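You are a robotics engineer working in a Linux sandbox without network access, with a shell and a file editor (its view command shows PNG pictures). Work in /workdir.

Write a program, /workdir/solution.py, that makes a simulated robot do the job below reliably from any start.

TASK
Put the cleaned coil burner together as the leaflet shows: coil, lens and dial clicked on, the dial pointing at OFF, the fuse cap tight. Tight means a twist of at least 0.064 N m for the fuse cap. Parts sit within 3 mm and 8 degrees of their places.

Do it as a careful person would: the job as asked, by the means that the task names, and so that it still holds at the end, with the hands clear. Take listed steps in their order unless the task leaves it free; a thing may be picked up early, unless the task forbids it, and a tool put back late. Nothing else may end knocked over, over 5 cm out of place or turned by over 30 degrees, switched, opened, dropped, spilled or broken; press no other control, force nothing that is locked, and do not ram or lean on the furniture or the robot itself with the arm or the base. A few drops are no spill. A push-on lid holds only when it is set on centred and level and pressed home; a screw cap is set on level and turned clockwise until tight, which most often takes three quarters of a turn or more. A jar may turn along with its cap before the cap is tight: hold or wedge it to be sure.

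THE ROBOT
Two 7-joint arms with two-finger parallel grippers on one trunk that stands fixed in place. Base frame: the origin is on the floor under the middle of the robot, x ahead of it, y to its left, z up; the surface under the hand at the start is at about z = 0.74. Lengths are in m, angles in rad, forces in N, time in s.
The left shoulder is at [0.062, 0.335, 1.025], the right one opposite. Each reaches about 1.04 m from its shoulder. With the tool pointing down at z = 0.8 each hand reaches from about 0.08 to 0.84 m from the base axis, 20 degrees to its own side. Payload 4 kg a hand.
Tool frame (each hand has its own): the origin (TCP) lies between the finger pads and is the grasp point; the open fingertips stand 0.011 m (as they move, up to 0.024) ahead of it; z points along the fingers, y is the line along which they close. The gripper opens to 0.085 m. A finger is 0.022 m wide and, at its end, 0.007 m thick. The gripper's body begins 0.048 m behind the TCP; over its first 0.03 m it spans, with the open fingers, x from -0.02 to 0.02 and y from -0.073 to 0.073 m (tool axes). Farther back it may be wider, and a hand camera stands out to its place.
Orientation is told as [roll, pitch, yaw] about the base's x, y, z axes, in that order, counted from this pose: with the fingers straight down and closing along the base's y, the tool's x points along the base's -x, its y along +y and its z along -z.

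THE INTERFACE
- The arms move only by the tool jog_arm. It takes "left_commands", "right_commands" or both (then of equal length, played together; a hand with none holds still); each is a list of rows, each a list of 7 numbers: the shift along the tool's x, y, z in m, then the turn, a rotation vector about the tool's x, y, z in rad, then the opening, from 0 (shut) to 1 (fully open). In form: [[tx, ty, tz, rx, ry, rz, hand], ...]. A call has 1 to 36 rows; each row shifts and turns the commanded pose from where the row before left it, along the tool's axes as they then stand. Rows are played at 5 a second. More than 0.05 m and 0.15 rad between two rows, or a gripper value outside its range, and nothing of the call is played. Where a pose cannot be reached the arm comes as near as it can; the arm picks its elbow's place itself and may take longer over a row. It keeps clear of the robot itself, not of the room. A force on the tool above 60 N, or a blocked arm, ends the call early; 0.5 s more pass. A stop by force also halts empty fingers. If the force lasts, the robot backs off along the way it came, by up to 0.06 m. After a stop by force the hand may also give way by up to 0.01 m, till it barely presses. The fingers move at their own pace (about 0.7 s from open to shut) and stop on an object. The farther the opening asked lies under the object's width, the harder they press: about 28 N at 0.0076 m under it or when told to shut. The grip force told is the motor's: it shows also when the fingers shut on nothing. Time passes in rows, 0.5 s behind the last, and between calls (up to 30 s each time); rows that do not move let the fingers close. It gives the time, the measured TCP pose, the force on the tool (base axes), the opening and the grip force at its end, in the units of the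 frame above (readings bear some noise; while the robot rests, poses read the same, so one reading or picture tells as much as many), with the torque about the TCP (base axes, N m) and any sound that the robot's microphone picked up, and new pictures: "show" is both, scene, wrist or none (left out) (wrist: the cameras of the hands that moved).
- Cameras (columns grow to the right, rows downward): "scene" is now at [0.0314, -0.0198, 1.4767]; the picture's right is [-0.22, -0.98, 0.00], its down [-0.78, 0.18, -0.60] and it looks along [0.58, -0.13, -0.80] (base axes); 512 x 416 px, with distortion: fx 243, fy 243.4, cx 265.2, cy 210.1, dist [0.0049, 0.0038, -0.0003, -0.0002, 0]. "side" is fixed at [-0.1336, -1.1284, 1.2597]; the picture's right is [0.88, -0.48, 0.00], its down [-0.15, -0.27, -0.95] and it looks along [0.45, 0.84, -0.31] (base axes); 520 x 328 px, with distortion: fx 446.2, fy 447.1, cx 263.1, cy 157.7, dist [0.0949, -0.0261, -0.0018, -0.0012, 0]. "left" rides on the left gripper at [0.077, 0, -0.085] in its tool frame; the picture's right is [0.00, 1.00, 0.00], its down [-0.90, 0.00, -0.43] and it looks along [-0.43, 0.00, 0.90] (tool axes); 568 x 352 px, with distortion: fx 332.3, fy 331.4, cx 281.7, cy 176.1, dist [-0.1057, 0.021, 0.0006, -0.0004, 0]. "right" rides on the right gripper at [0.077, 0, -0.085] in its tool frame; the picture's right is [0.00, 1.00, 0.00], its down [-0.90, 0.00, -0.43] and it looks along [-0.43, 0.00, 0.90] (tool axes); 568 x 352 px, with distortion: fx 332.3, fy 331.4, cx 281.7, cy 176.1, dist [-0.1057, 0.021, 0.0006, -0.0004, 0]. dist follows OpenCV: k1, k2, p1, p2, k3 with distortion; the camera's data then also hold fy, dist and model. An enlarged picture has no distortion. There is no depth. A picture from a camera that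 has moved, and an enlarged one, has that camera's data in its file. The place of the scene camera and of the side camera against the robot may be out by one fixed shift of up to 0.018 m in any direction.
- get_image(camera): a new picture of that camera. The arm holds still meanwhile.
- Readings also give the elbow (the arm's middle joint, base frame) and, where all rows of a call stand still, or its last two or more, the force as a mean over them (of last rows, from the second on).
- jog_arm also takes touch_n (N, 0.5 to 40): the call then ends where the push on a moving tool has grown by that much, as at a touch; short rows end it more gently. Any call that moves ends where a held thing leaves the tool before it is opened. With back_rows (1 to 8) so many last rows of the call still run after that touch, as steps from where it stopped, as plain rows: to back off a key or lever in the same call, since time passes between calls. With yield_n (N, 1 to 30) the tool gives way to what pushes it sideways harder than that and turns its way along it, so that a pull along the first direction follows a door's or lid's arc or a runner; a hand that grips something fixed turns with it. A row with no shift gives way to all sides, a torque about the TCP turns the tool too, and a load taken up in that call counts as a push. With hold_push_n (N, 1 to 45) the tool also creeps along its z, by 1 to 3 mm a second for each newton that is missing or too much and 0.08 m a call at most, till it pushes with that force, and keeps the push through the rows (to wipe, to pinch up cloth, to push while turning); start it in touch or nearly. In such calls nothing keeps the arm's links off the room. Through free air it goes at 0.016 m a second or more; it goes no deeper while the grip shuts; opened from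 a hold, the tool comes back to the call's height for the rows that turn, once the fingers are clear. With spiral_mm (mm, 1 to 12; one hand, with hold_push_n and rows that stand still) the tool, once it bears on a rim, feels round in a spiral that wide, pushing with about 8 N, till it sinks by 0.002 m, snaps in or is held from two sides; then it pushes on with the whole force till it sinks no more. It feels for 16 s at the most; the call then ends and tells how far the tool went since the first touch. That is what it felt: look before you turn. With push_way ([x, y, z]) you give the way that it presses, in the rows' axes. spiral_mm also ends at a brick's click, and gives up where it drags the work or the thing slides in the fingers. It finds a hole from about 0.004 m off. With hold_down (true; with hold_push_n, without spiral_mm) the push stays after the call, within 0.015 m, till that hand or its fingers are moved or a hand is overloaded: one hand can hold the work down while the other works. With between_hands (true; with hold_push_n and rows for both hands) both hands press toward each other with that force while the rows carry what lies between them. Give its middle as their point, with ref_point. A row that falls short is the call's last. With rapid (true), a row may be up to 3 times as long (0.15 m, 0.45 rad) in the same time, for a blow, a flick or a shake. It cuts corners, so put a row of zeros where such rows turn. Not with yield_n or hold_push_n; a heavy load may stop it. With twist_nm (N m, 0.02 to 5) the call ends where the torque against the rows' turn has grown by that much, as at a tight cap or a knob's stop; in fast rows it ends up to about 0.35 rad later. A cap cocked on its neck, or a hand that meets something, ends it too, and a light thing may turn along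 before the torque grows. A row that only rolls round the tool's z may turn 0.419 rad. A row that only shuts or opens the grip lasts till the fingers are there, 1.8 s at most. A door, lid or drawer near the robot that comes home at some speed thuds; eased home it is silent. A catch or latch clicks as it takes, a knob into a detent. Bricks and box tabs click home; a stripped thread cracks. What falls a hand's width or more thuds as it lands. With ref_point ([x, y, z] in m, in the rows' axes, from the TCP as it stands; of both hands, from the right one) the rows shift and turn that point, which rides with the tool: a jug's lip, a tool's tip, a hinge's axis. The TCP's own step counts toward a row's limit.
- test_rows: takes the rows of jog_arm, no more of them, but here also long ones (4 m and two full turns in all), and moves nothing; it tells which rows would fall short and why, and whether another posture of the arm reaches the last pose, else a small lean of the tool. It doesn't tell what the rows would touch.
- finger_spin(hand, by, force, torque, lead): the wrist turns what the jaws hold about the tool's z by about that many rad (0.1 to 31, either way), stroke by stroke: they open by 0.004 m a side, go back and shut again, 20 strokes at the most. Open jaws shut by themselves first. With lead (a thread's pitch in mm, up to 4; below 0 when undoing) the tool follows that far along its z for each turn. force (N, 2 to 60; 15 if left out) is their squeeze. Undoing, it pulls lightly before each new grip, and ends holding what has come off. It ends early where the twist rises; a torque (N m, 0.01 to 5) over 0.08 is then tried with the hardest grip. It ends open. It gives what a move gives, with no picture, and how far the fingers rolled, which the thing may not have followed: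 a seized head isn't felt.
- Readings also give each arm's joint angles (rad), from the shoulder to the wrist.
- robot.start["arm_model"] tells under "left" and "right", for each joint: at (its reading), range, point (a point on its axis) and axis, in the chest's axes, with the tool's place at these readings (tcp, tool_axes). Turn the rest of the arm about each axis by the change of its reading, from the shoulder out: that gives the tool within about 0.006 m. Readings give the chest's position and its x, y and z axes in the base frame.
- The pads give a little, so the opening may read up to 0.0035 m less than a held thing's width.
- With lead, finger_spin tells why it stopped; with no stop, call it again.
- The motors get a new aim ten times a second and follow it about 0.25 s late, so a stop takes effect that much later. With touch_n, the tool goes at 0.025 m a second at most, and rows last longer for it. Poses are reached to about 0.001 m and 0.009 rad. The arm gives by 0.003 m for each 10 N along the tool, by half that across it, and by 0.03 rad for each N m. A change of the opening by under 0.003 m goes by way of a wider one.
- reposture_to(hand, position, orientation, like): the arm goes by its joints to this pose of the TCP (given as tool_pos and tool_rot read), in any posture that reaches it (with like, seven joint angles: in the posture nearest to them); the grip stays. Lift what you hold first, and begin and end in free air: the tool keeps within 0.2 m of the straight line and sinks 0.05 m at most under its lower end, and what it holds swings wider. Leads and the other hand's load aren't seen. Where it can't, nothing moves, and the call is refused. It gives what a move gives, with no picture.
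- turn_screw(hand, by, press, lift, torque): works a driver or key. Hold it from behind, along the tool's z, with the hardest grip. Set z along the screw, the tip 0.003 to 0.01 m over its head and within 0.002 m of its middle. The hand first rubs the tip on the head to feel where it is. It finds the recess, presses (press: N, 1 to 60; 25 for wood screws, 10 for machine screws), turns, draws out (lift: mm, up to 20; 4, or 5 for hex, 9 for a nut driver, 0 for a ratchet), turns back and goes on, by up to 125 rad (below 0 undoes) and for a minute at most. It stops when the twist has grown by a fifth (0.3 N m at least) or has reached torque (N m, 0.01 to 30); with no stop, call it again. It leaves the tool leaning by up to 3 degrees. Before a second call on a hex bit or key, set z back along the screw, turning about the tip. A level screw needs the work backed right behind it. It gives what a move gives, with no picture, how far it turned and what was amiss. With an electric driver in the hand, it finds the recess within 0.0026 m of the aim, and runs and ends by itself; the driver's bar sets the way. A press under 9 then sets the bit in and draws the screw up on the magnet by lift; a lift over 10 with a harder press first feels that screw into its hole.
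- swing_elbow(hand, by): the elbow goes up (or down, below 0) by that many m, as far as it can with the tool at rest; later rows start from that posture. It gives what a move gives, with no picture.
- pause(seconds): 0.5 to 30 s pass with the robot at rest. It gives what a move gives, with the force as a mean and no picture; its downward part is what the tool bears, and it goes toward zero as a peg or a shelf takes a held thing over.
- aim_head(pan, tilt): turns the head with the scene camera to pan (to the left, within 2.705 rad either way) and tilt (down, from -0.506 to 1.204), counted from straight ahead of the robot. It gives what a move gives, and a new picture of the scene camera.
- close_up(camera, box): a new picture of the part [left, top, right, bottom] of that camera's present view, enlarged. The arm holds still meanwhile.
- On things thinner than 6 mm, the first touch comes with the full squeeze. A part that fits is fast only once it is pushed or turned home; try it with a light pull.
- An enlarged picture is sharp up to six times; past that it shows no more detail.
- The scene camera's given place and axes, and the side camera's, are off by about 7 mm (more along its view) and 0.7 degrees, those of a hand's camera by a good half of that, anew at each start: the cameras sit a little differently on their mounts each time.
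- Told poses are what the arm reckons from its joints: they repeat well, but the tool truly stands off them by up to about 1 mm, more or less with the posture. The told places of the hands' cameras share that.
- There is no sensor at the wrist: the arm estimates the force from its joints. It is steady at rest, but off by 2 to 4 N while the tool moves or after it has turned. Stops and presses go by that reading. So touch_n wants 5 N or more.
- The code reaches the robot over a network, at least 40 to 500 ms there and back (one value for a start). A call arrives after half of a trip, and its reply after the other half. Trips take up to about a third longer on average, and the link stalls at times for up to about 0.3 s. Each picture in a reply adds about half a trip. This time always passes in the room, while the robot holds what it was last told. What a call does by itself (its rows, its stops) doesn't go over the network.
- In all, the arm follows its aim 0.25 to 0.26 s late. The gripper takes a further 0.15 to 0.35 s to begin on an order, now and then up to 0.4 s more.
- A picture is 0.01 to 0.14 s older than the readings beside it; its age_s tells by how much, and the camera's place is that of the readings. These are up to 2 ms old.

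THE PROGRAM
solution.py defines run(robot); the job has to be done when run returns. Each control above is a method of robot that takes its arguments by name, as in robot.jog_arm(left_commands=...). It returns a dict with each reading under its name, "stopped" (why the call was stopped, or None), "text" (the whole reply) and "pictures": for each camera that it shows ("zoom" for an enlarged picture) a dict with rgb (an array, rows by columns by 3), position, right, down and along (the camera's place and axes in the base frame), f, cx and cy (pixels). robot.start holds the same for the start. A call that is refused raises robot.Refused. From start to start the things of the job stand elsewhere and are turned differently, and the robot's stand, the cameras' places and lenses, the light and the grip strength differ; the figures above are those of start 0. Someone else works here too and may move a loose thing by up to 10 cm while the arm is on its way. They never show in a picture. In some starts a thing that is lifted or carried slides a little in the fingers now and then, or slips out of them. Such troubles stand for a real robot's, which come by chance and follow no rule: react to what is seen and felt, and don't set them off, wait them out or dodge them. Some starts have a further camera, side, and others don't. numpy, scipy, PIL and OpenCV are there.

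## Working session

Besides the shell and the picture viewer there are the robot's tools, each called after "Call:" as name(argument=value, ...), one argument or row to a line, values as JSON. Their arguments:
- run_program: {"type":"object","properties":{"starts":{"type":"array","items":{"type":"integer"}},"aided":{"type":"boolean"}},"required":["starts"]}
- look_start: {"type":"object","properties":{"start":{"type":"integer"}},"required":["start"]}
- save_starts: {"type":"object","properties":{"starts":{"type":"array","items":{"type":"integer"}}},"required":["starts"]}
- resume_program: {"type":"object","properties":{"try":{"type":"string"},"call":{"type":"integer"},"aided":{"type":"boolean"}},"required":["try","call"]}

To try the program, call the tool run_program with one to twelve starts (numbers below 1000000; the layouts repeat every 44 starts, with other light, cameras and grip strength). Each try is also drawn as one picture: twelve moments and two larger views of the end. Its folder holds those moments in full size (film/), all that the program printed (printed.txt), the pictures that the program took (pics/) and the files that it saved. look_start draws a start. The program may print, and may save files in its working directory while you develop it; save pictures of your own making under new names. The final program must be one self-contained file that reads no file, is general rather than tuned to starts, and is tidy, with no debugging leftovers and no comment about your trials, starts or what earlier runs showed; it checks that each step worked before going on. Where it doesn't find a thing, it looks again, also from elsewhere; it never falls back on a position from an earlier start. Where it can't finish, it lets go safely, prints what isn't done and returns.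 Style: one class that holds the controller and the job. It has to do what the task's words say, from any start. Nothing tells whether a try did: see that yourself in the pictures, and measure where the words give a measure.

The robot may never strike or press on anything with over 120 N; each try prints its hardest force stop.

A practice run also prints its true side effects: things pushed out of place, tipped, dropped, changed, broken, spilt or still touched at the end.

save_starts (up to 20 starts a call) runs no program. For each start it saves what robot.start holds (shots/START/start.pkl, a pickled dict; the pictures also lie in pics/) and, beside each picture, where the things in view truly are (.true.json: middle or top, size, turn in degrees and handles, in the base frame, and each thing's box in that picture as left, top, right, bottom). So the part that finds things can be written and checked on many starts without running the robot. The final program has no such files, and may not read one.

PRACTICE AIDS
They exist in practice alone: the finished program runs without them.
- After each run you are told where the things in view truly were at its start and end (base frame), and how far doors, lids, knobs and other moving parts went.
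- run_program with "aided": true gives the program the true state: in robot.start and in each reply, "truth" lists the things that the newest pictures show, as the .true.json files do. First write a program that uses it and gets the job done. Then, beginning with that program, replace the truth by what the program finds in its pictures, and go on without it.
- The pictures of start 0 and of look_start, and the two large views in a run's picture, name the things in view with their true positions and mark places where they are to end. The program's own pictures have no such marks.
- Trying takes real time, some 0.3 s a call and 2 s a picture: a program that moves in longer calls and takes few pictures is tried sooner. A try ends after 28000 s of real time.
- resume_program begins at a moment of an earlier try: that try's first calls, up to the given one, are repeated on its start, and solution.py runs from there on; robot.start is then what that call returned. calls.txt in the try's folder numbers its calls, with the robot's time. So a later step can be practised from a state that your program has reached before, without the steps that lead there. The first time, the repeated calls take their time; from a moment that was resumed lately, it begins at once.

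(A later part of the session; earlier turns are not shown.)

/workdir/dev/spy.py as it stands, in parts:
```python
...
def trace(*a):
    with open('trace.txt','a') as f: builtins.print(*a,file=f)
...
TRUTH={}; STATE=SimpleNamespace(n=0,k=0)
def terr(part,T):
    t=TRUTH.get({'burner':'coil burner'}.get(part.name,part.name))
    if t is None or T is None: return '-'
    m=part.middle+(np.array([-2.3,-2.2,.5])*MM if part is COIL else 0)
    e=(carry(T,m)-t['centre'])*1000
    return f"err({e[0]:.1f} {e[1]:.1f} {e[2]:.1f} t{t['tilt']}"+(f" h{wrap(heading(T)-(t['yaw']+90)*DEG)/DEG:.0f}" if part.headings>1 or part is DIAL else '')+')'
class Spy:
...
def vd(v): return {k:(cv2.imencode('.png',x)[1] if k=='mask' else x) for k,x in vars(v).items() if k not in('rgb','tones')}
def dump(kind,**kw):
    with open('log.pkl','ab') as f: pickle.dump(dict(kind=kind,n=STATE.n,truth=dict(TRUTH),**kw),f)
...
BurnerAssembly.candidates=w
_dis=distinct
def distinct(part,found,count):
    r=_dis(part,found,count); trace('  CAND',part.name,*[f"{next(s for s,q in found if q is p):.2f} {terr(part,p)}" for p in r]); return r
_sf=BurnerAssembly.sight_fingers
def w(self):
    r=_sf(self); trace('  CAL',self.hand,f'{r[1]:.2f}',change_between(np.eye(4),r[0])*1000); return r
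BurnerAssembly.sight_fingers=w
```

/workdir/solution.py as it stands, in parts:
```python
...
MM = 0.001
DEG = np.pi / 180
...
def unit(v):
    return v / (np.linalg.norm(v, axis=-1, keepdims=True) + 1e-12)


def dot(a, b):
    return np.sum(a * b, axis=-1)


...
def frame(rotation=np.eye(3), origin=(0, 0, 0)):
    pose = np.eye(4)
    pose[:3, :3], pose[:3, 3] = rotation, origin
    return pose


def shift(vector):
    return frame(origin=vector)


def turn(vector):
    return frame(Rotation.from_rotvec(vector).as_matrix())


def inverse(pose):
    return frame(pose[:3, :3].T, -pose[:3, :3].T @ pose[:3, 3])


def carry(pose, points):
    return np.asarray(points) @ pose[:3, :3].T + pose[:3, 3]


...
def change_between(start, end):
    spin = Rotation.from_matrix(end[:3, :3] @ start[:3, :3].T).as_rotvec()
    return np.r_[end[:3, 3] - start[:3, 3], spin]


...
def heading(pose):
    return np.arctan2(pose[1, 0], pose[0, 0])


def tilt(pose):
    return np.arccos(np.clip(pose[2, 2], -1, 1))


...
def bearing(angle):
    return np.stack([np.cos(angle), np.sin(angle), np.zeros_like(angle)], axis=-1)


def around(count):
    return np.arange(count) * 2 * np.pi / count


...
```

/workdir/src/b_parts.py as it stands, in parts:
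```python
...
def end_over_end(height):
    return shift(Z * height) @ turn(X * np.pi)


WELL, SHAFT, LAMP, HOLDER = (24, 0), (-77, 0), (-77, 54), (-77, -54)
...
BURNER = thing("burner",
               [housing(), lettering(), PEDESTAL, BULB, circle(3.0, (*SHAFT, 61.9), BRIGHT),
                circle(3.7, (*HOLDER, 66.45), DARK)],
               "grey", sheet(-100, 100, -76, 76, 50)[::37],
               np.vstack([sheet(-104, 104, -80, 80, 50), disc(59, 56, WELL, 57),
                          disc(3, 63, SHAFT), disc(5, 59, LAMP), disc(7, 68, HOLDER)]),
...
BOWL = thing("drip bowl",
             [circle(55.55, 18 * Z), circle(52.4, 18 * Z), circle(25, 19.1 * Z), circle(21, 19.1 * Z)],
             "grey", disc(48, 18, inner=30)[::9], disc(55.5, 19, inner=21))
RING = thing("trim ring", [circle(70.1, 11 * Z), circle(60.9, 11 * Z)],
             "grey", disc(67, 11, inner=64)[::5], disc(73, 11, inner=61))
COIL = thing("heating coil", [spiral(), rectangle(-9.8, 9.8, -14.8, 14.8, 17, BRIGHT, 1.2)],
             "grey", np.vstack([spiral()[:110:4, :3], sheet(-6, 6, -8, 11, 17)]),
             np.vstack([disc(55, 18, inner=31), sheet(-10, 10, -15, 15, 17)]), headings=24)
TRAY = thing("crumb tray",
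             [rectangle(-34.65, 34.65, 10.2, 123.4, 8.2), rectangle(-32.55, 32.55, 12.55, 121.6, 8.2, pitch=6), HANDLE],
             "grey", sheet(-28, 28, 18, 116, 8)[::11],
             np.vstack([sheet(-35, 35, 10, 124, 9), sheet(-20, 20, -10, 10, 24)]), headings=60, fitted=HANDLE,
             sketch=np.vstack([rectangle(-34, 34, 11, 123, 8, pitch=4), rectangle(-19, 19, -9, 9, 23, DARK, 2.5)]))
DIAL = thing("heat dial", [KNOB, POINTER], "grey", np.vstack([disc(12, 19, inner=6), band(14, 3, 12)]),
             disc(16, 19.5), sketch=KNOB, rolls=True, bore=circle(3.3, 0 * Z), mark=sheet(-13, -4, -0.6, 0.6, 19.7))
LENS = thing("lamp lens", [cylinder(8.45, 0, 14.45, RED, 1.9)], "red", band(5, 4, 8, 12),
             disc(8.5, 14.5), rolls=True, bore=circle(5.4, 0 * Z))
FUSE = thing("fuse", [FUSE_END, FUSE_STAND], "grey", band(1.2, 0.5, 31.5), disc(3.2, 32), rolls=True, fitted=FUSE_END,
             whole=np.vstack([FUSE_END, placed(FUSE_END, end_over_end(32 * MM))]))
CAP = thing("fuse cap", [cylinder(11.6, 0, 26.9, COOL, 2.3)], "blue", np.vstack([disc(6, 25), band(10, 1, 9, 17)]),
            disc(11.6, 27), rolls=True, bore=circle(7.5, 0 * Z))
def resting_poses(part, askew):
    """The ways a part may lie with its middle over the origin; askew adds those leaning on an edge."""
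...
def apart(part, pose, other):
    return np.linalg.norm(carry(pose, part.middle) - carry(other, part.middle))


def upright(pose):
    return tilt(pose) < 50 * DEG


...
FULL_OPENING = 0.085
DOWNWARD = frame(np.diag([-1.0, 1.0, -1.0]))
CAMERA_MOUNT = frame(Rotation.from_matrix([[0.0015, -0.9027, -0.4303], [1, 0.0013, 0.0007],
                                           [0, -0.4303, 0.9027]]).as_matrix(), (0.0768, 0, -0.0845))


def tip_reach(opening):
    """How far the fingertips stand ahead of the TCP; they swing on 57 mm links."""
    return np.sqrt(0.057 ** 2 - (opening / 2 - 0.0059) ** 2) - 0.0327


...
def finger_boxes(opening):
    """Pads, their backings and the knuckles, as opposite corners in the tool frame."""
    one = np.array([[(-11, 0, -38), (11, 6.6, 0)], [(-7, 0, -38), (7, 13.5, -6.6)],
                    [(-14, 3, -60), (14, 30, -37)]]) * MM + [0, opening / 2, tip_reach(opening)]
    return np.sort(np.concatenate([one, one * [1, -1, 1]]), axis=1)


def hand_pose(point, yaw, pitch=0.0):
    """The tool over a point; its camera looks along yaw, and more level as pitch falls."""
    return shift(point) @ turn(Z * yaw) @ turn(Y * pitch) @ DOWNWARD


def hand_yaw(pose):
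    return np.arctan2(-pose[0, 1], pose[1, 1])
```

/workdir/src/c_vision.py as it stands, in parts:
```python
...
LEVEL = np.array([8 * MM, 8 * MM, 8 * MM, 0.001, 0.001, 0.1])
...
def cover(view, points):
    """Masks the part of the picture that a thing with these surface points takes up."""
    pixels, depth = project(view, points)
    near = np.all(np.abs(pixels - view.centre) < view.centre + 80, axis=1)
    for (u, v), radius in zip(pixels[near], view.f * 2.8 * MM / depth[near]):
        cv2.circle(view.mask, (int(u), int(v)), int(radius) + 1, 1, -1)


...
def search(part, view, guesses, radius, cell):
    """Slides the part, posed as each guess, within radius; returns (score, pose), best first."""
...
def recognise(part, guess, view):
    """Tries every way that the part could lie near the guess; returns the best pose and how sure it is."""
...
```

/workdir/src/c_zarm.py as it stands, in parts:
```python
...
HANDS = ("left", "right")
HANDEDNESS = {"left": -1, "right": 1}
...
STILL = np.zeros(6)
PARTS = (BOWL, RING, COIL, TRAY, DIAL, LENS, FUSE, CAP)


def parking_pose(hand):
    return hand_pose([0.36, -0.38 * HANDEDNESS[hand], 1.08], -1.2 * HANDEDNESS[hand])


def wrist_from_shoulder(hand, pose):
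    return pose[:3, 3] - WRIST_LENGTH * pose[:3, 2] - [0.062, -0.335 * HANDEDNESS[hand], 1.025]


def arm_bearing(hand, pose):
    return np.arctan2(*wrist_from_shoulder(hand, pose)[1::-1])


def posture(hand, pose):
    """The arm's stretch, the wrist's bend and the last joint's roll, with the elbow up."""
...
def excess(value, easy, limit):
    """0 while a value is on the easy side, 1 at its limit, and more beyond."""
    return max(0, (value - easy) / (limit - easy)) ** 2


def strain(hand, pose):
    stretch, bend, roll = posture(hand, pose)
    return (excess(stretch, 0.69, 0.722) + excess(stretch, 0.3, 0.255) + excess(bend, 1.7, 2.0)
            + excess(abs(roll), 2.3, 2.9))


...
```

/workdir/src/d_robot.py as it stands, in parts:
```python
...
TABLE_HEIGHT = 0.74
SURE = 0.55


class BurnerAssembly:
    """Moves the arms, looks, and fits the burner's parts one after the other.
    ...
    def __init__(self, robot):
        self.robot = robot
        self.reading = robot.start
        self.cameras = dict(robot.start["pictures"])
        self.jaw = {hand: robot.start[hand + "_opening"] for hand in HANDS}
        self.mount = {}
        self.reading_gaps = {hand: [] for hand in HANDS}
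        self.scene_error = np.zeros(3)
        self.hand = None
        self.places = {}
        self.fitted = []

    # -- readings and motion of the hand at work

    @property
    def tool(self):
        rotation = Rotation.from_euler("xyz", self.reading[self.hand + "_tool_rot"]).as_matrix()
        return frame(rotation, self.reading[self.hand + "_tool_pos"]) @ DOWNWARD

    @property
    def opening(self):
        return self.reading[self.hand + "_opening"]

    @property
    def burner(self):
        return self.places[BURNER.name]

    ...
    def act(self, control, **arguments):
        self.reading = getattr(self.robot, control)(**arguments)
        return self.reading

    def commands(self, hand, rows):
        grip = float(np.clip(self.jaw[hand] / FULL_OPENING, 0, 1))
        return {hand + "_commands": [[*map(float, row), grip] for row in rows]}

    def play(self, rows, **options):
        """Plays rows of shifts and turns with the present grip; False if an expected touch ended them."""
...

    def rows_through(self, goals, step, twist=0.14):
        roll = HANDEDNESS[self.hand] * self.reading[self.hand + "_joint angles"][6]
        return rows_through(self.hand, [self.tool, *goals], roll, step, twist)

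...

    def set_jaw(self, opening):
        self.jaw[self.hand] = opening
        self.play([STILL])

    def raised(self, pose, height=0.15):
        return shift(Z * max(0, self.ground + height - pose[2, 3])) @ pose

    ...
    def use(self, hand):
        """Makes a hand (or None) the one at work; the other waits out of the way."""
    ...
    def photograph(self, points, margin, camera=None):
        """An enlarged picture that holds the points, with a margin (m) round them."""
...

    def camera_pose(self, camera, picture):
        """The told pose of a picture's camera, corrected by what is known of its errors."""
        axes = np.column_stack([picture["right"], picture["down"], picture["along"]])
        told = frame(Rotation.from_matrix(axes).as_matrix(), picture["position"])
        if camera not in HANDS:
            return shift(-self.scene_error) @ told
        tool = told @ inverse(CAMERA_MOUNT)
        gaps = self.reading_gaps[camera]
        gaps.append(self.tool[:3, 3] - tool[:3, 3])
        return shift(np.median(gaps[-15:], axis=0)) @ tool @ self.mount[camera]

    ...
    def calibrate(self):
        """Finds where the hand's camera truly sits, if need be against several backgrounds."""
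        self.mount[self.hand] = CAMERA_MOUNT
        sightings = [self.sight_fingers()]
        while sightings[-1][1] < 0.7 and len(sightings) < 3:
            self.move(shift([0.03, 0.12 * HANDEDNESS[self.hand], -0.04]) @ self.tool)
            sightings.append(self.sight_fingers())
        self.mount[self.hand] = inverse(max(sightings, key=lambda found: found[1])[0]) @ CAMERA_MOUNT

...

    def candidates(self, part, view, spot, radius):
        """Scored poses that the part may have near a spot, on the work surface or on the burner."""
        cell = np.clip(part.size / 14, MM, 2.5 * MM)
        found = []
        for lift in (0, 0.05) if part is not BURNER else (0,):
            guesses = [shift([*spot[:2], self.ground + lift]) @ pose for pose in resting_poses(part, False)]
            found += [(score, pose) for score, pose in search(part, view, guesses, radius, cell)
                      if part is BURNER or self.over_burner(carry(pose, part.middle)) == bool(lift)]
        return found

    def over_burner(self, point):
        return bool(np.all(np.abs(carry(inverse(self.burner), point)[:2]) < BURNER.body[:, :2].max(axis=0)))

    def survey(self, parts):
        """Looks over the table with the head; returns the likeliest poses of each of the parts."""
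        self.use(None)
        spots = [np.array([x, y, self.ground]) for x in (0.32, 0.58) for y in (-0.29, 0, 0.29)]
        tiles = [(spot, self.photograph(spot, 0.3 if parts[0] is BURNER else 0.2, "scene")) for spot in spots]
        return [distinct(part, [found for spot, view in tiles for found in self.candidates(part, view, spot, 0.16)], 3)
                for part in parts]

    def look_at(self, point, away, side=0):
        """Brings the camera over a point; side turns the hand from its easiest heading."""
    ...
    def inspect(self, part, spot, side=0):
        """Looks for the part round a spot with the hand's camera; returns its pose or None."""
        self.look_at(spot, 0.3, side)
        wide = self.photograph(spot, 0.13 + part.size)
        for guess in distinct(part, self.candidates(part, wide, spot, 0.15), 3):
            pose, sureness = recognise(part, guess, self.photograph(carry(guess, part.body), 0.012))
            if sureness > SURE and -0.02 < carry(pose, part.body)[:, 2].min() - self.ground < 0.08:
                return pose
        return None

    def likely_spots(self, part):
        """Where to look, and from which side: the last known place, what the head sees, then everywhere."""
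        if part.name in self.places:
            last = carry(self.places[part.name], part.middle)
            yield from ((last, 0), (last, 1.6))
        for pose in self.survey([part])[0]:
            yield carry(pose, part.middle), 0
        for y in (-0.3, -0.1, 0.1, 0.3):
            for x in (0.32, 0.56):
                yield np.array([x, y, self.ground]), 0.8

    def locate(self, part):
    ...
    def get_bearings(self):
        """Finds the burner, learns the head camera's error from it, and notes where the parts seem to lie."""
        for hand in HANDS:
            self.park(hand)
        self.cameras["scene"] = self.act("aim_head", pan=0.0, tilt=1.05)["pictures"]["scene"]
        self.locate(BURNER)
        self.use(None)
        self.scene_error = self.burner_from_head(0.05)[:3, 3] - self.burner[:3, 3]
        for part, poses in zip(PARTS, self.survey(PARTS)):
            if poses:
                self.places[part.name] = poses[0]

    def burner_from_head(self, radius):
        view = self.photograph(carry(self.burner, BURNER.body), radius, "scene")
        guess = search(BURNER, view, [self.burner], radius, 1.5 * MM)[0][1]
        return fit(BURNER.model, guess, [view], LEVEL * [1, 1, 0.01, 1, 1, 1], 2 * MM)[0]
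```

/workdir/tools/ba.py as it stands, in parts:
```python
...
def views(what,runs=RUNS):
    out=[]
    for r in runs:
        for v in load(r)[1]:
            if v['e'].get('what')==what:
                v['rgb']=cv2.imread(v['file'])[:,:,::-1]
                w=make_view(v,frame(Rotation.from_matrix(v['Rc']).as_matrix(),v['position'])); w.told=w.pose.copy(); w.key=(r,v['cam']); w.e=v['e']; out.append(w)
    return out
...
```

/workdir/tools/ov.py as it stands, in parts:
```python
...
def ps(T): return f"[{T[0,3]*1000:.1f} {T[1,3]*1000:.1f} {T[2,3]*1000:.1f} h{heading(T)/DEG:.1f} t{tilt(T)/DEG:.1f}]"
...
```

```bash
cd /workdir && python3 - <<'E'
s=open('src/c_zarm.py').read()
s=s.replace("PARTS = (BOWL, RING, COIL, TRAY, DIAL, LENS, FUSE, CAP)\n","")
s=s.replace('''            + excess(abs(roll), 2.3, 2.9))''','''            + excess(abs(roll), 2.3, 2.9) + excess(wrist_from_shoulder(hand, pose)[0], 0.1, 0.03))''')
s+='''# ------------------------------------------------- how each part is handled

def handled(part, seat, entry, enough, width, tips, yaws=(0,), at=(0, 0), clicks=False):
    """Adds to a part where it goes and how it is gripped.

    seat: its origin's place on the burner. entry, enough: the heights at which it begins to go
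    on, and at which it may be let go. width, at, yaws: the grip's opening, place and directions.
    tips: how far the fingertips stay above its underside.
    """
    is_round = part.headings == 1 and part.mark is None
    vars(part).update(seat=shift(np.multiply(seat, MM)), entry=entry * MM, enough=enough * MM, width=width * MM,
                      tips=tips * MM, yaws=yaws, at=np.multiply([*at, 0], MM), clicks=clicks,
                      twins=[turn(Z * angle) for angle in around(16 if is_round else 1)])
    return part


PARTS = (handled(BOWL, (*WELL, 28), 60, 31, 50, 7),
         handled(RING, (*WELL, 50), 58, 53.5, 12.5, 4, yaws=(0, np.pi), at=(0, 67)),
         handled(COIL, (*WELL, 48.3), 61, 50, 20, 5, yaws=(np.pi / 2, -np.pi / 2), clicks=True),
         handled(TRAY, (24, -90, 12.5), 13.5, 13.5, 40, 9, yaws=(-np.pi / 2,), at=(0, -3.5)),
         handled(DIAL, (*SHAFT, 50.9), 63, 52.5, 32, 5, yaws=around(16), clicks=True),
         handled(LENS, (*LAMP, 50), 59, 51.5, 16.5, 3, clicks=True),
         handled(FUSE, (*HOLDER, 50), 68, 62, 6.2, 20),
         handled(CAP, (*HOLDER, 59), 82, 65.5, 23, 10))
JAW_GAP = 0.011
CAP_PITCH = 1.25 * MM
CAP_TORQUE = 0.12


def fingertips(tool, opening):
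    return carry(tool, [(side * 11 * MM, 0, tip_reach(opening)) for side in (1, -1)])


def lowest(part, pose):
    return carry(pose, part.body)[:, 2].min()


def top_grip(part, yaw, lean=0.0, aside=0.0):
    """The tool's pose in the part's own frame for a grip from above."""
    tool = hand_pose(part.at, yaw, lean) @ shift([aside, 0, 6 * MM - tip_reach(part.width)])
    return shift(Z * (part.tips - fingertips(tool, part.width)[:, 2].min())) @ tool


def top_grips(part, yaws):
    """(cost, grip) for grips from above; leaning or off-centre ones help with reach and room."""
    leans = (0, 0.22, -0.22, 0.45, -0.45) if part is not FUSE else (0,)
    asides = (0, 3.5 * MM, -3.5 * MM) if part is LENS else (0,)
    return [(abs(lean) + 0.15 * bool(aside), top_grip(part, yaw, lean, aside))
            for yaw in yaws for lean in leans for aside in asides]


def side_grip(part, pose, yaw, pitch):
    """The tool's pose on a toppled part, with the fingers clear of the side that faces along yaw."""
    tool, ahead = hand_pose(carry(pose, part.middle), yaw, pitch), bearing(yaw)
    body, tips = carry(pose, part.body), fingertips(tool, part.width)
    margin = max(1.5 * MM, np.ptp(body @ ahead) - 22 * MM)
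    forward = (body @ ahead).max() - margin - (tips @ ahead).max()
    return shift(ahead * forward + Z * (body[:, 2].min() + 0.7 * MM - tips[:, 2].min())) @ tool


def crowding(tool, opening, obstacles, floor):
    """0 where the hand has room, 1 or more where it would touch the obstacle points or the floor."""
    boxes = np.concatenate([finger_boxes(opening), HAND_BOXES])
    local = carry(inverse(tool), obstacles)
    local = local[np.linalg.norm(local[:, :2], axis=1) < 0.12]
    gap = np.maximum(boxes[:, None, 0] - local, local - boxes[:, None, 1]).max(axis=-1).min(initial=1.0)
    depths = tool[2, 3] + (boxes * tool[2, :3]).min(axis=1).sum(axis=-1) - floor
    return excess(gap, 6 * MM, MM) + excess(depths.min(), 0, -MM) + excess(depths[-2:].min(), 0.035, 0.015)


def spins(pose, pivot, spot):
    """The pose with its own point pivot over the spot, at every heading."""
    centred = shift(-carry(pose, pivot) * [1, 1, 0]) @ pose
    return [shift(spot * [1, 1, 0]) @ turn(Z * angle) @ centred for angle in around(16)]


'''
open('src/c_zarm.py','w').write(s)

s=open('src/b_parts.py').read()
s=s.replace('''(0.0768, 0, -0.0845))
''','''(0.0768, 0, -0.0845))
HAND_BOXES = np.array([[(-20, -73, -80), (20, 73, -48)], [(-42, -46, -330), (42, 46, -80)],
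                       [(45, -25, -120), (103, 25, -70)]]) * MM
''')
open('src/b_parts.py','w').write(s)

s=open('src/c_vision.py').read()
s=s.replace("STIFF = ","IN_HAND = np.array([1.5 * MM, 0.4 * MM, MM, 0.005, 0.04, 0.02])\nSEATED = np.array([MM, MM, 3 * MM, 0.03, 0.03, 0.05])\nSTIFF = ")
open('src/c_vision.py','w').write(s)

s=open('src/d_robot.py').read()
s=s.replace("SURE = 0.55\n","")
s=s.replace('''        self.fitted = []
''','''        self.fitted = []
        self.held = None
        self.snapped = False
        self.chance = np.random.default_rng(0)
''')
s=s.replace('''    @property
    def tool(self):
        rotation = Rotation.from_euler("xyz", self.reading[self.hand + "_tool_rot"]).as_matrix()
        return frame(rotation, self.reading[self.hand + "_tool_pos"]) @ DOWNWARD
''','''    def tool_of(self, hand):
        rotation = Rotation.from_euler("xyz", self.reading[hand + "_tool_rot"]).as_matrix()
        return frame(rotation, self.reading[hand + "_tool_pos"]) @ DOWNWARD

    @property
    def tool(self):
        return self.tool_of(self.hand)
''')
s=s.replace('''(**arguments)
        return self.reading''','''(**arguments)
        self.snapped |= "snap" in str(self.reading.get("heard", ""))
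        return self.reading''')
a=s.index("    def rows_through(self"); b=s.index("    def set_jaw")
s=s[:a]+'''    def rows_to(self, hand, goals, step, twist):
        roll = HANDEDNESS[hand] * self.reading[hand + "_joint angles"][6]
        return rows_through(hand, [self.tool_of(hand), *goals], roll, step, twist)

    def can_pass(self, hand, goals):
        rows = self.rows_to(hand, goals, 0.3, 0.6)
        try:
            return "fall short" not in self.robot.test_rows(**self.commands(hand, rows))["text"]
        except self.robot.Refused:
            return False

    def move(self, *goals, step=0.03, settle=2):
        self.play(self.rows_to(self.hand, goals, step, 0.14) + [STILL] * settle)

    def align(self, goal, tolerance=0.7 * MM):
        """Corrects the command until the measured fingertips are where the goal has them."""
        tips = shift(Z * 0.025)
        for _ in range(3):
            error = change_between(self.tool @ tips, goal @ tips)
            if np.linalg.norm(error * [1, 1, 0.3, 0.04, 0.04, 0.03]) < tolerance:
                break
            self.move(goal, step=0.01)

    def advance(self, travel, force=11, step=2.5 * MM):
        """Shifts the tool until a touch that is felt twice; returns how much of the travel is left."""
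        way, end = unit(travel), self.tool[:3, 3] + travel
        for _ in range(2):
            left = dot(end - self.tool[:3, 3], way)
            count = int(left / step) + 1
            row = np.r_[way @ self.tool[:3, :3] * left / count, 0, 0, 0]
            if left < 0.3 * MM or self.snapped or self.play([row] * count + [STILL], touch_n=force):
                break
        return dot(end - self.tool[:3, 3], way)

'''+s[b:]
s=s.replace("while sightings[-1][1] < 0.7 and len(sightings) < 3:","while sightings[-1][1] < 0.93 and len(sightings) < 3:").replace("shift([0.03, 0.12 * HANDEDNESS[self.hand], -0.04])","shift([0, 0.12 * HANDEDNESS[self.hand], -0.07])")
a=s.index("    def candidates("); b=s.index("    def over_burner")
s=s[:a]+'''    def candidates(self, part, view, spot, radius):
        """Scored poses that the part may have near a spot, on the work surface or, less likely, on the burner."""
        cell = np.clip(part.size / 14, MM, 2.5 * MM)
        found = []
        for lift, odds in ((0, 1), (0.05, 0.8)) if part is not BURNER else ((0, 1),):
            guesses = [shift([*spot[:2], self.ground + lift]) @ pose for pose in resting_poses(part, False)]
            found += [(score * odds * (1 if upright(pose) else 0.8), pose)
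                      for score, pose in search(part, view, guesses, radius, cell)
                      if part is BURNER or self.over_burner(carry(pose, part.middle)) == bool(lift)]
        return [(score * measure(part, pose, view, 2 * cell)[1] ** 0.5, pose) for score, pose in distinct(part, found, 5)]

'''+s[b:]
s=s.replace('''        for guess in distinct(part, self.candidates(part, wide, spot, 0.15), 3):
            pose, sureness = recognise(part, guess, self.photograph(carry(guess, part.body), 0.012))
            if sureness > SURE and -0.02 < carry(pose, part.body)[:, 2].min() - self.ground < 0.08:
                return pose
''','''        for _, guess in distinct(part, self.candidates(part, wide, spot, 0.15), 3):
            pose, sureness = recognise(part, guess, self.picture_of(part, guess, 0.012))
            highest = 0.09 if part is not BURNER and self.over_burner(carry(pose, part.middle)) else 0.025
            if sureness > (0.68 if part.rolls else 0.5) and -0.018 < lowest(part, pose) - self.ground < highest:
                return pose
''')
s=s.replace('''    def camera_pose(self''','''    def picture_of(self, part, pose, margin=0.008):
        view = self.photograph(carry(pose, part.body), margin)
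        if part is not BURNER and part is not BOWL:
            view.blockers.append((self.burner, np.array([[(-104, -80, 0), (104, 80, 49)]]) * MM))
        return view

    def camera_pose(self''')
s=s.replace("for pose in self.survey([part])[0]:","for _, pose in self.survey([part])[0]:").replace('''        for part, poses in zip(PARTS, self.survey(PARTS)):
            if poses:
                self.places[part.name] = poses[0]
''','''        self.places.update({part.name: found[0][1] for part, found in zip(PARTS, self.survey(PARTS)) if found})
''')
open('src/d_robot.py','w').write(s)
E
cat > src/e_job.py <<'E'
    # -- choosing a grip

    def obstacles(self, part):
        """Points on all known things but the part."""
        clouds = [carry(self.burner, BURNER.body)]
        for other in PARTS:
            if other.name in self.fitted and other is not part:
                clouds.append(carry(self.burner @ other.seat, other.body))
            elif other.name in self.places and other is not part:
                clouds.append(carry(self.places[other.name], other.body))
        return np.vstack(clouds)

    def board_edge(self, part, pose):
        """Points where the board's edge may be, if the part lies on the table beside the board."""
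        body = carry(inverse(self.burner) @ pose, part.body)
        if body[:, 2].min() > -6 * MM or 0.1 < tilt(pose) < 1.4:
            return np.empty((0, 3))
        middle = body.mean(axis=0)
        axis = np.argmax(np.abs(middle[:2]))
        inward = -np.sign(middle[axis]) * np.eye(3)[axis]
        nearest = middle * [1, 1, 0] + inward * (np.ptp(body[:, axis]) / 2 + 3 * MM)
        return carry(self.burner, nearest + np.linspace(-0.04, 0.04, 21)[:, None] * np.cross(Z, inward))

    def free_spot(self, part, pose):
        """A clear place on the board beside the burner, preferably near the part."""
        obstacles = self.obstacles(part)[:, :2]
        spots = carry(self.burner, [(x, y, 0) for x in (0.02, -0.04, -0.1, -0.15) for y in (-0.2, -0.165, 0.165, 0.2)])
        return min(spots, key=lambda spot: np.linalg.norm(spot - pose[:3, 3])
                   + excess(np.linalg.norm(obstacles - spot[:2], axis=1).min() - part.size, 0.05, 0.005))

    def options(self, part, pose):
        """Ways to move the part: (cost, grip, poses to take it as, poses to bring it to, whether to its seat)."""
        seats = [self.burner @ shift(Z * (part.enough + 3 * MM - part.seat[2, 3])) @ part.seat @ twin
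                 for twin in part.twins]
        spot = self.free_spot(part, pose)

        def laid_down(turned):
            return spins(shift(Z * (self.ground - lowest(part, turned))) @ turned, part.middle, spot)

        if upright(pose):
            takes = [pose @ twin for twin in part.twins]
            yield from ((cost, grip, takes, seats, True) for cost, grip in top_grips(part, part.yaws))
            if part is not FUSE and not self.on_seat(part, pose):
                parked = [laid_down(self.burner)[0] @ twin for twin in part.twins]
                yield from ((cost + 1.5, grip, takes, parked, False)
                            for cost, grip in top_grips(part, {*part.yaws, -part.yaws[0]}))
            return
        lying = tilt(pose) < 135 * DEG
        for take in (pose, pose @ end_over_end(part.height)) if part is FUSE else (pose,):
            foot = np.arctan2(-take[1, 2], -take[0, 2])
            for yaw in (foot,) if lying else around(12):
                grip = inverse(take) @ side_grip(part, take, yaw, -0.15 if part is FUSE else -0.48)
                tipped = laid_down(turn(bearing(yaw + np.pi / 2) * (tilt(take) if lying else np.pi / 2)) @ take)
                yield 0, grip, [take], seats if part is FUSE else tipped, part is FUSE
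            for yaw in (foot, foot + np.pi) if lying else (0, np.pi / 2, np.pi, -np.pi / 2):
                foot_first = laid_down(turn(Z * (np.pi - foot)) @ take)[:1 if lying else None]
                yield 1.5, inverse(take) @ side_grip(part, take, yaw, 0), [take], foot_first, False

    def lifted(self, part, tool, grip):
        """The tool raised until the part in it clears the burner."""
        rise = self.ground + max(0.08, part.entry + 0.012) - lowest(part, tool @ inverse(grip))
        return shift(Z * max(rise, 0.005)) @ tool

    def plan(self, part, pose, variety):
        """Chooses hand, grip and destination; variety adds chance, so that a retry differs."""
        obstacles = self.obstacles(part)
        nearby = np.vstack([obstacles, self.board_edge(part, pose)])
        plans = []
        for cost, grip, takes, goals, to_seat in self.options(part, pose):
            picks = [(crowding(take @ grip, part.width + JAW_GAP, nearby, lowest(part, pose))
                      + 0.5 * abs((take @ grip)[2, 1]) + variety * self.chance.random(), take) for take in takes]
            puts = [(crowding(goal @ grip, part.width + 0.008, obstacles, self.ground), goal) for goal in goals]
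            for hand in HANDS:
                def cheapest(choices, before):
                    roll = posture(hand, before)[2]
                    return min(((price + strain(hand, at @ grip) + strain(hand, self.lifted(part, at @ grip, grip))
                                 + 0.02 * abs(posture(hand, at @ grip)[2] - roll), at) for price, at in choices),
                               key=lambda choice: choice[0])
                pick_cost, take = cheapest(picks, self.tool_of(hand))
                put_cost, goal = cheapest(puts, take @ grip)
                plans.append(SimpleNamespace(cost=cost + pick_cost + put_cost + 0.3 * (hand != self.hand), part=part,
                                             hand=hand, grip=grip, origin=take, goal=goal, to_seat=to_seat))
        for plan in sorted(plans, key=lambda plan: plan.cost)[:12]:
            pick, put = plan.origin @ plan.grip, plan.goal @ plan.grip
            over_pick, over_put = (self.lifted(part, tool, plan.grip) for tool in (pick, put))
            if plan.cost < 8 and self.can_pass(plan.hand, [over_pick, pick, over_pick, over_put, put]):
                return plan
        raise RuntimeError("no grip on it is within reach")

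    # -- taking and leaving

    @property
    def load(self):
        """The pose of the held part."""
        return self.tool @ inverse(self.held.grip)

    def pick(self, plan):
        """Looks once more from just above the part, goes down round it and grips it."""
        part, tool = plan.part, plan.origin @ plan.grip
        back = unit(Z - tool[2, 1] * tool[:3, 1])
        depth = carry(plan.origin, part.body)[:, 2].max() - fingertips(tool, part.width)[:, 2].min()
        standoff = shift(back * (min(depth, 0.03) + 0.01))
        self.use(plan.hand)
        self.jaw[self.hand] = part.width + JAW_GAP
        self.move(self.raised(standoff @ tool, 0.13), self.raised(standoff @ tool, 0.075), settle=0)
        self.advance((standoff @ tool)[:3, 3] - self.tool[:3, 3], step=5 * MM)
        self.move(standoff @ tool)
        seen, sureness = measure(part, plan.origin, self.picture_of(part, plan.origin), 2.5 * MM)
        if sureness < 0.5 or apart(part, seen, plan.origin) > 6 * MM:
            raise RuntimeError("it no longer lies where it was seen")
        self.places[part.name] = seen
        if part is not FUSE and dot(seen[:3, 2], plan.origin[:3, 2]) < 0:
            return False
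        plan.origin = shift(carry(seen, part.middle) - carry(plan.origin, part.middle)) @ plan.origin
        tool = plan.origin @ plan.grip
        self.align(standoff @ tool, MM)
        beyond = 2 * MM * (not upright(plan.origin))
        left = self.advance(-back * (dot(self.tool[:3, 3] - tool[:3, 3], back) + beyond), step=4 * MM) - beyond
        if left > 3 * MM:
            raise RuntimeError("the fingers met something on their way down")
        if self.reading["stopped"]:
            self.move(shift(back * 0.6 * MM) @ self.tool, settle=1)
        self.set_jaw(0)
        if abs(self.opening - part.width) > 2 * MM:
            raise RuntimeError("the fingers did not close on its grip")
        plan.grip = inverse(plan.origin) @ self.tool @ shift(Y * (inverse(self.tool) @ tool)[1, 3])
        self.held = plan
        return True

    def carry_to(self, goal, height):
        """Carries the held part clear over everything, to a height above the goal pose."""
        part, grip = self.held.part, self.held.grip
        over = self.lifted(part, goal @ grip, grip)
        self.move(self.lifted(part, self.tool, grip), over, step=0.02, settle=1)
        self.sight_grip()
        tool = shift(Z * height) @ goal @ self.held.grip
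        self.align(shift(Z * max(0, over[2, 3] - tool[2, 3])) @ tool, 2 * MM)
        if self.advance(Z * min(0, tool[2, 3] - self.tool[2, 3]), step=5 * MM) > 4 * MM:
            raise RuntimeError("something is in its way")

    def sight_grip(self):
        """Measures how the held part sits between the fingers now."""
        part = self.held.part
        view = self.picture_of(part, self.load)
        pinch = view.tool @ shift(Z * (tip_reach(part.width) - 6 * MM))
        expected = inverse(pinch) @ view.tool @ inverse(self.held.grip)
        slips = [shift([x, 0, z]) @ turn(Y * angle) for x in (0, -4 * MM, 4 * MM) for z in (0, 5 * MM)
                 for angle in (0, -0.12, 0.12)]
        fits = [fit(part.whole, pinch @ slip @ expected, [view], IN_HAND, 2 * MM, pinch[:3, :3]) for slip in slips]
        best = max(share for _, share in fits)
        if best < 0.4 or self.opening < part.width - 3 * MM:
            raise RuntimeError("it does not sit right in the fingers")
        self.held.grip = inverse(next(pose for pose, share in fits if share > 0.92 * best)) @ view.tool

    def sight_burner(self):
        view = self.picture_of(BURNER, self.burner, 0.003)
        for part in PARTS:
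            if part.name in self.fitted and part.seat[2, 3] > 0.04:
                cover(view, carry(self.burner @ part.seat, part.body))
        if self.held:
            cover(view, carry(self.load, self.held.part.body))
        pose, share = fit(BURNER.model, self.burner, [view], LEVEL / 4, 2.5 * MM)
        if share < 0.45:
            raise RuntimeError("the burner is not where it was")
        self.places[BURNER.name] = pose

    def release(self):
        if self.held:
            self.places[self.held.part.name] = self.load
        self.held, self.snapped = None, False
        if self.jaw[self.hand] < self.opening + MM:
            self.set_jaw(self.opening + 0.008 * (self.jaw[self.hand] == 0))
        self.move(self.raised(shift(Z * 0.01) @ self.tool), step=0.02, settle=0)

    def set_down(self, goal):
        self.carry_to(goal, 0.008)
        self.advance(-Z * 0.025)
        self.release()

    def let_go(self):
        """After trouble: puts a part that is still held back where it was taken, and lifts the hand."""
        try:
            if self.held and self.opening > 2 * MM and not self.on_seat(self.held.part, self.load):
                part, grip = self.held.part, self.held.grip
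                self.draw_out()
                self.move(self.lifted(part, self.tool, grip), self.lifted(part, self.held.origin @ grip, grip))
                self.advance(Z * (lowest(part, self.held.origin) - lowest(part, self.load) - MM), step=4 * MM)
        except (RuntimeError, self.robot.Refused):
            pass
        self.release()

    # -- fitting

    def on_seat(self, part, pose):
        """Whether the part is well onto its way in, so that it only needs pushing or turning home."""
        off = inverse(self.burner @ part.seat) @ pose
        if len(part.twins) == 1 and abs(heading(off)) > 6 * DEG:
            return False
        if part is TRAY:
            return tilt(off) < 3 * DEG and np.all(np.abs(off[:3, 3]) < [4 * MM, 0.05, 4 * MM])
        return (tilt(off) < (8 if part.rolls else 2.5) * DEG and np.linalg.norm(off[:2, 3]) < 3 * MM
                and off[2, 3] + part.seat[2, 3] < (part.entry - 2 * MM if part.clicks else part.enough))

    def lower_on(self):
        """Centres the held part over its seat, lowers it and presses it home."""
        part = self.held.part
        twin = turn(Z * heading(inverse(self.burner) @ self.held.goal))
        over = shift(Z * (part.entry + 5 * MM - part.seat[2, 3])) @ part.seat @ twin

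        def height():
            return (inverse(self.burner) @ self.load)[2, 3]

        def home():
            return self.snapped if part.clicks else height() < part.enough

        started = self.on_seat(part, self.load)
        if not started:
            self.carry_to(self.burner @ over, 0)
        for attempt in range(3):
            if attempt or not started:
                self.move(self.burner @ over @ self.held.grip, step=0.02, settle=3)
                self.sight_burner()
                self.sight_grip()
                self.align(self.burner @ over @ self.held.grip)
            for force in (11, 22) if part.clicks else (11,):
                self.advance(Z * (part.seat[2, 3] - force * 0.4 * MM - height()), force, 2 * MM)
            if attempt and not home() and height() > part.enough:
                self.play([STILL] * 6, hold_push_n=12, spiral_mm=4, push_way=(-self.tool[2, :3]).tolist())
            if home() or height() < part.enough:
                return
        raise RuntimeError("it would not go down onto its seat")

    def draw_out(self):
        """Pulls the held tray back until it is clear of its slot."""
        if self.held.part is TRAY:
            end = carry(self.load, Y * 0.123)
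            if self.over_burner(end + self.burner[:3, 1] * 5 * MM) and end[2] < self.ground + 0.03:
                self.advance(-self.load[:3, 1] * (carry(inverse(self.burner), end)[1] + 0.092), step=5 * MM)

    def slide_in(self):
        """Feeds the held tray into its slot, watching that the burner is not pushed along instead."""
        started = self.on_seat(TRAY, self.load)
        mouth = TRAY.seat @ shift([0, -0.122, TRAY.entry - TRAY.seat[2, 3]])
        if not started:
            self.draw_out()
            self.carry_to(self.burner @ mouth, 0)
        for rise in () if started else (0, 2.5 * MM, -2.5 * MM):
            self.move(self.burner @ mouth @ shift(Z * rise) @ self.held.grip, step=0.01, settle=3)
            self.sight_grip()
            self.align(self.burner @ mouth @ shift(Z * rise) @ self.held.grip, 0.5 * MM)
            started = self.push_tray(0.019) < 3 * MM
            if started:
                break
        if not started:
            raise RuntimeError("it would not go into its slot")
        for short in (0.06, 0.012, -MM):
            off = inverse(self.burner @ TRAY.seat) @ self.load
            if off[1, 3] < -short:
                self.align(self.burner @ TRAY.seat @ shift(Y * off[1, 3]) @ self.held.grip, MM)
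                if self.push_tray(-short - off[1, 3]) > 0.02:
                    raise RuntimeError("it sticks in its slot")

    def push_tray(self, travel):
        """Pushes the tray inward; returns how far the burner went along."""
        before = self.burner_from_head(0.02)
        self.advance(self.burner[:3, 1] * travel, step=5 * MM)
        slid = self.burner_from_head(travel + 0.01) @ inverse(before)
        self.places[BURNER.name] = slid @ self.burner
        return np.linalg.norm(carry(slid, before[:3, 3]) - before[:3, 3])

    def screw_down(self):
        """Turns the cap that stands on the holder until it takes the full torque."""
        for turns in range(5):
            grip = shift(Z * max(0, 4.5 * MM - turns * CAP_PITCH) + Z * 2 * MM) @ top_grip(CAP, 0)
            point = (self.burner @ CAP.seat @ grip)[:3, 3]
            if not turns:
                self.jaw[self.hand] = CAP.width + JAW_GAP
                tool = hand_pose(point, arm_bearing(self.hand, hand_pose(point, 0)) + np.pi + 1.2)
                self.move(self.raised(self.tool), self.raised(tool), shift(Z * 0.025) @ tool)
                self.sight_burner()
                self.align(shift(Z * 0.025) @ tool, MM)
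                if self.advance(Z * (point[2] - self.tool[2, 3]), step=4 * MM) > 4 * MM:
                    raise RuntimeError("the fingers met something on their way down")
            self.align(hand_pose((self.burner @ CAP.seat @ grip)[:3, 3], hand_yaw(self.tool)))
            reply = self.act("finger_spin", hand=self.hand, by=7.0, force=15, torque=CAP_TORQUE, lead=CAP_PITCH / MM)
            self.jaw[self.hand] = self.opening
            if reply["stopped"]:
                break
        self.release()
        if "torque asked for" not in (reply["stopped"] or ""):
            raise RuntimeError("it did not come tight")

    def sits_right(self, part):
        """Whether a picture shows the part on its seat."""
        seat = self.burner @ part.seat
        view = self.picture_of(part, seat)
        pose, share = fit(part.fitted, seat, [view], SEATED, 2.5 * MM)
        return share > 0.4 and self.on_seat(part, pose) and apart(part, pose, seat) < 2.8 * MM

    def out_of_place(self, parts):
        """Those of the parts that are not seen on their seats, from either of two sides."""
        self.jaw[self.hand] = FULL_OPENING
        for side in (0, 2.2):
            if parts:
                self.look_at(carry(self.burner, [-0.01, -0.01, 0.05]), 0.25, side)
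                self.sight_burner()
                parts = [part for part in parts if not self.sits_right(part)]
        return parts

    def try_to_fit(self, part, variety):
        """One go at a part. False if it was only turned or moved, to be gripped better the next time."""
        pose = self.locate(part)
        if not self.on_seat(part, pose) or part.clicks or part is TRAY:
            if not any(self.pick(self.plan(part, self.places[part.name], variety)) for _ in range(2)):
                raise RuntimeError("its ends cannot be told apart")
            if not self.held.to_seat:
                self.draw_out()
                self.set_down(self.held.goal)
                return False
            if part is TRAY:
                self.slide_in()
            else:
                self.lower_on()
            self.release()
        if part is CAP:
            self.screw_down()
        if self.out_of_place([part]):
            raise RuntimeError("it is not seen on its seat")
        return True

    def install(self, part):
        troubles = 0
        for _ in range(10):
            try:
                if troubles:
                    self.locate(BURNER)
                if self.try_to_fit(part, 0.15 * troubles):
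                    self.fitted.append(part.name)
                    return
            except (RuntimeError, self.robot.Refused) as trouble:
                print(f"The {part.name}: {trouble}.")
                troubles += 1
                self.let_go()
        raise LookupError(f"no way was found to fit the {part.name}")

    def assemble(self):
        try:
            self.get_bearings()
            for part in PARTS:
                self.install(part)
            for part in self.out_of_place([RING, COIL, TRAY, DIAL, LENS]):
                self.fitted.remove(part.name)
                self.install(part)
        except (LookupError, RuntimeError, self.robot.Refused) as trouble:
            print(f"Stopped: {trouble}.")
        try:
            self.use(None)
        except (RuntimeError, self.robot.Refused) as trouble:
            print(f"The hand stays above the table: {trouble}.")
        missing = [part.name for part in PARTS if part.name not in self.fitted]
        print("Not fitted: " + ", ".join(missing) + "." if missing else "The burner is assembled.")


def run(robot):
    BurnerAssembly(robot).assemble()
E
python3 - <<'E'
s=open('/workdir/dev/spy.py').read()
a=s.index("_dis=distinct"); b=s.index("_sf=")
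s=s[:a]+'''_dis=distinct
def distinct(part,found,count):
    r=_dis(part,found,count)
    if count==3: trace('  CAND',part.name,*[f"{s:.2f} {terr(part,p)}" for s,p in r])
    return r
_fit=fit; LAST=[]
def fit(model,pose,views,slack,reach=3*MM,axes=np.eye(3)):
    r=_fit(model,pose,views,slack,reach,axes); LAST.append((pose,views[0],r)); del LAST[:-40]; return r
def hook(name,after):
    g=getattr(BurnerAssembly,name)
    def w(self,*a,**k):
        LAST.clear(); r=None; t=time.time()
        try: r=g(self,*a,**k); return r
        finally:
            try: after(self,r,time.time()-t,*a)
            except Exception as e: trace('hook',name,repr(e))
    setattr(BurnerAssembly,name,w)
def h_grip(s,r,dt):
    p=s.held.part; e,v,o=LAST[0]; T=v.tool@inverse(s.held.grip); d=change_between(inverse(v.tool)@e,inverse(s.held.grip))*1000
    trace('  GRIP',v.n,p.name,f'{o[1]:.2f}/{max(x[2][1] for x in LAST):.2f}',np.round(d,1).tolist(),terr(p,T)); dump('grip',part=p.name,guess=e,view=vd(v),out=(T,o[1]))
def h_burner(s,r,dt):
    e,v,o=LAST[-1]; trace('  BURN',v.n,f'{o[1]:.2f}',terr(BURNER,o[0])); dump('burner',part='burner',guess=e,view=vd(v),out=o)
def h_sits(s,r,dt,p):
    e,v,o=LAST[-1]; trace('  SITS',v.n,p.name,bool(r),f'{o[1]:.2f}',ps(inverse(s.burner@p.seat)@o[0]),'seat',terr(p,s.burner@p.seat)); dump('sits',part=p.name,guess=s.burner@p.seat,view=vd(v),out=o)
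def h_plan(s,r,dt,p,pose,var):
    trace('  PLAN',p.name,*([r.hand,f'cost {r.cost:.2f} seat {r.to_seat}']+[f'yaw {hand_yaw(T):.2f} tilt {np.pi-tilt(T):.2f}' for T in (r.origin@r.grip,r.goal@r.grip)] if r else ['none']),f'{dt:.1f}s')
hook('sight_grip',h_grip); hook('sight_burner',h_burner); hook('sits_right',h_sits); hook('plan',h_plan)
hook('push_tray',lambda s,r,dt,t: trace('  PUSH',f'{t*1000:.0f} slid {(r or 0)*1000:.1f}',ps(inverse(s.burner)@s.load),terr(TRAY,s.load)))
hook('lower_on',lambda s,r,dt: trace('  LOWERED',s.held.part.name,ps(inverse(s.burner)@s.load),'snap',s.snapped))
_mea=measure
def measure(part,pose,view,reach):
    r=_mea(part,pose,view,reach)
    if sys._getframe(1).f_code.co_name in('pick','hover'): trace('  HOVER',view.n,part.name,f'{r[1]:.2f}',f't{tilt(r[0])/DEG:.0f}',terr(part,r[0])); dump('hover',part=part.name,guess=pose,view=vd(view),out=r)
    return r
def print(*a): trace('  PRINT',*a); builtins.print(*a)
def final():
    b=TRUTH.get('coil burner')
    if b:
        B=shift([*b['centre'][:2],b['foot_top_z'][0]])@turn(Z*(b['yaw']+90)*DEG)
        trace('  FINAL',*[p.name.split()[-1]+terr(p,B@p.seat)[3:] for p in PARTS])
def run(robot):
    try: BurnerAssembly(Spy(robot)).assemble()
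    except Exception: trace('  CRASH',traceback.format_exc()); raise
    final()
'''+s[b:]
open('/workdir/dev/spy.py','w').write(s)
E
cat > tools/b.sh <<'E'
#!/bin/sh
cd /workdir; cat src/[a-z]_*.py dev/spy.py "$@" > solution.py; python3 -m pyflakes solution.py 2>/dev/null | grep -v redefinition; python3 -c "import ast;ast.parse(open('/workdir/solution.py').read())"; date
E
chmod +x tools/b.sh; tools/b.sh; ls src
cat > tools/t2.py <<'E'
# offline planner check on all saved layouts
exec(open('/workdir/tools/ov.py').read())
import json,time
def layout(n):
    T={}
    for f in glob.glob(f'/workdir/shots/{n}/pics/*.true.json'):
        for t in json.load(open(f))['things']: T[t['name']]=t
    P={}
    for p in PARTS+(BURNER,):
        t=T.get({'burner':'coil burner'}.get(p.name,p.name))
        if not t: continue
        R=turn(Z*(t['yaw']+90)*DEG*(p.headings>1 or p is DIAL))
        R=turn(-Y*t['tilt']*DEG)@R
        P[p.name]=shift(t['centre'])@R@shift(-p.middle)
    P.setdefault('fuse',P['burner']@shift([-.171,-.135,0]))
    return P
class A(BurnerAssembly):
    def __init__(s): s.fitted=[]; s.chance=np.random.default_rng(0); s.hand='left'
    def tool_of(s,h): return parking_pose(h)
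    def can_pass(s,h,g): return True
def show(r): return f"{r.part.name.split()[-1]}:{r.hand[0]}{r.cost:.1f}{'' if r.to_seat else '!'}"+''.join(f"({hand_yaw(T):.1f}"+(f",{np.pi-tilt(T):.1f})" if tilt(T)<3.1 else ')') for T in (r.origin@r.grip,r.goal@r.grip))
if __name__=='__main__':
  for n in range(20):
    a=A(); a.places=layout(n); out=[]; t=time.time()
    for p in PARTS:
        if p is COIL: a.hand='right'
        if p.name in a.places:
            try:
                r=a.plan(p,a.places[p.name],0); a.hand=r.hand
                if r.cost>.25: out.append(show(r))
            except RuntimeError: out.append(p.name+' NONE')
        a.fitted.append(p.name)
    print(n,*out,f'{time.time()-t:.0f}s')
E
OMP_NUM_THREADS=1 python3 tools/t2.py
```

```text
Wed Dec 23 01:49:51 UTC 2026
a_geom.py
b_parts.py
c_vision.py
c_zarm.py
d_robot.py
e_job.py
0 bowl:l1.5!(0.4)(0.4) tray:r1.6!(3.0)(1.6) 13s
1 bowl:l1.5!(0.8)(0.8) tray:r0.3(-0.9,0.2)(-1.6,0.2) dial:r0.4(-2.3,0.2)(2.4,0.2) 15s
2 bowl:l1.5!(0.4)(0.4) tray:l1.0(-2.5)(-1.6) 11s
3 bowl:l1.5!(0.8)(0.8) tray:l0.6(0.6,0.2)(-1.6,0.2) 11s
4 bowl:l1.8!(2.4,0.2)(2.4,0.2) tray:l0.7(-2.9,0.2)(-1.6,0.2) 14s
5 bowl:l1.5!(0.4)(0.4) tray:r0.3(-1.2,0.2)(-1.6,0.2) 14sTraceback (most recent call last):
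  File "/workdir/tools/t2.py", line 24, in <module>
    a=A(); a.places=layout(n); out=[]; t=time.time()
                    ~~~~~~^^^
  File "/workdir/tools/t2.py", line 15, in layout
    P.setdefault('fuse',P['burner']@shift([-.171,-.135,0]))
                        ~^^^^^^^^^^
KeyError: 'burner'
```

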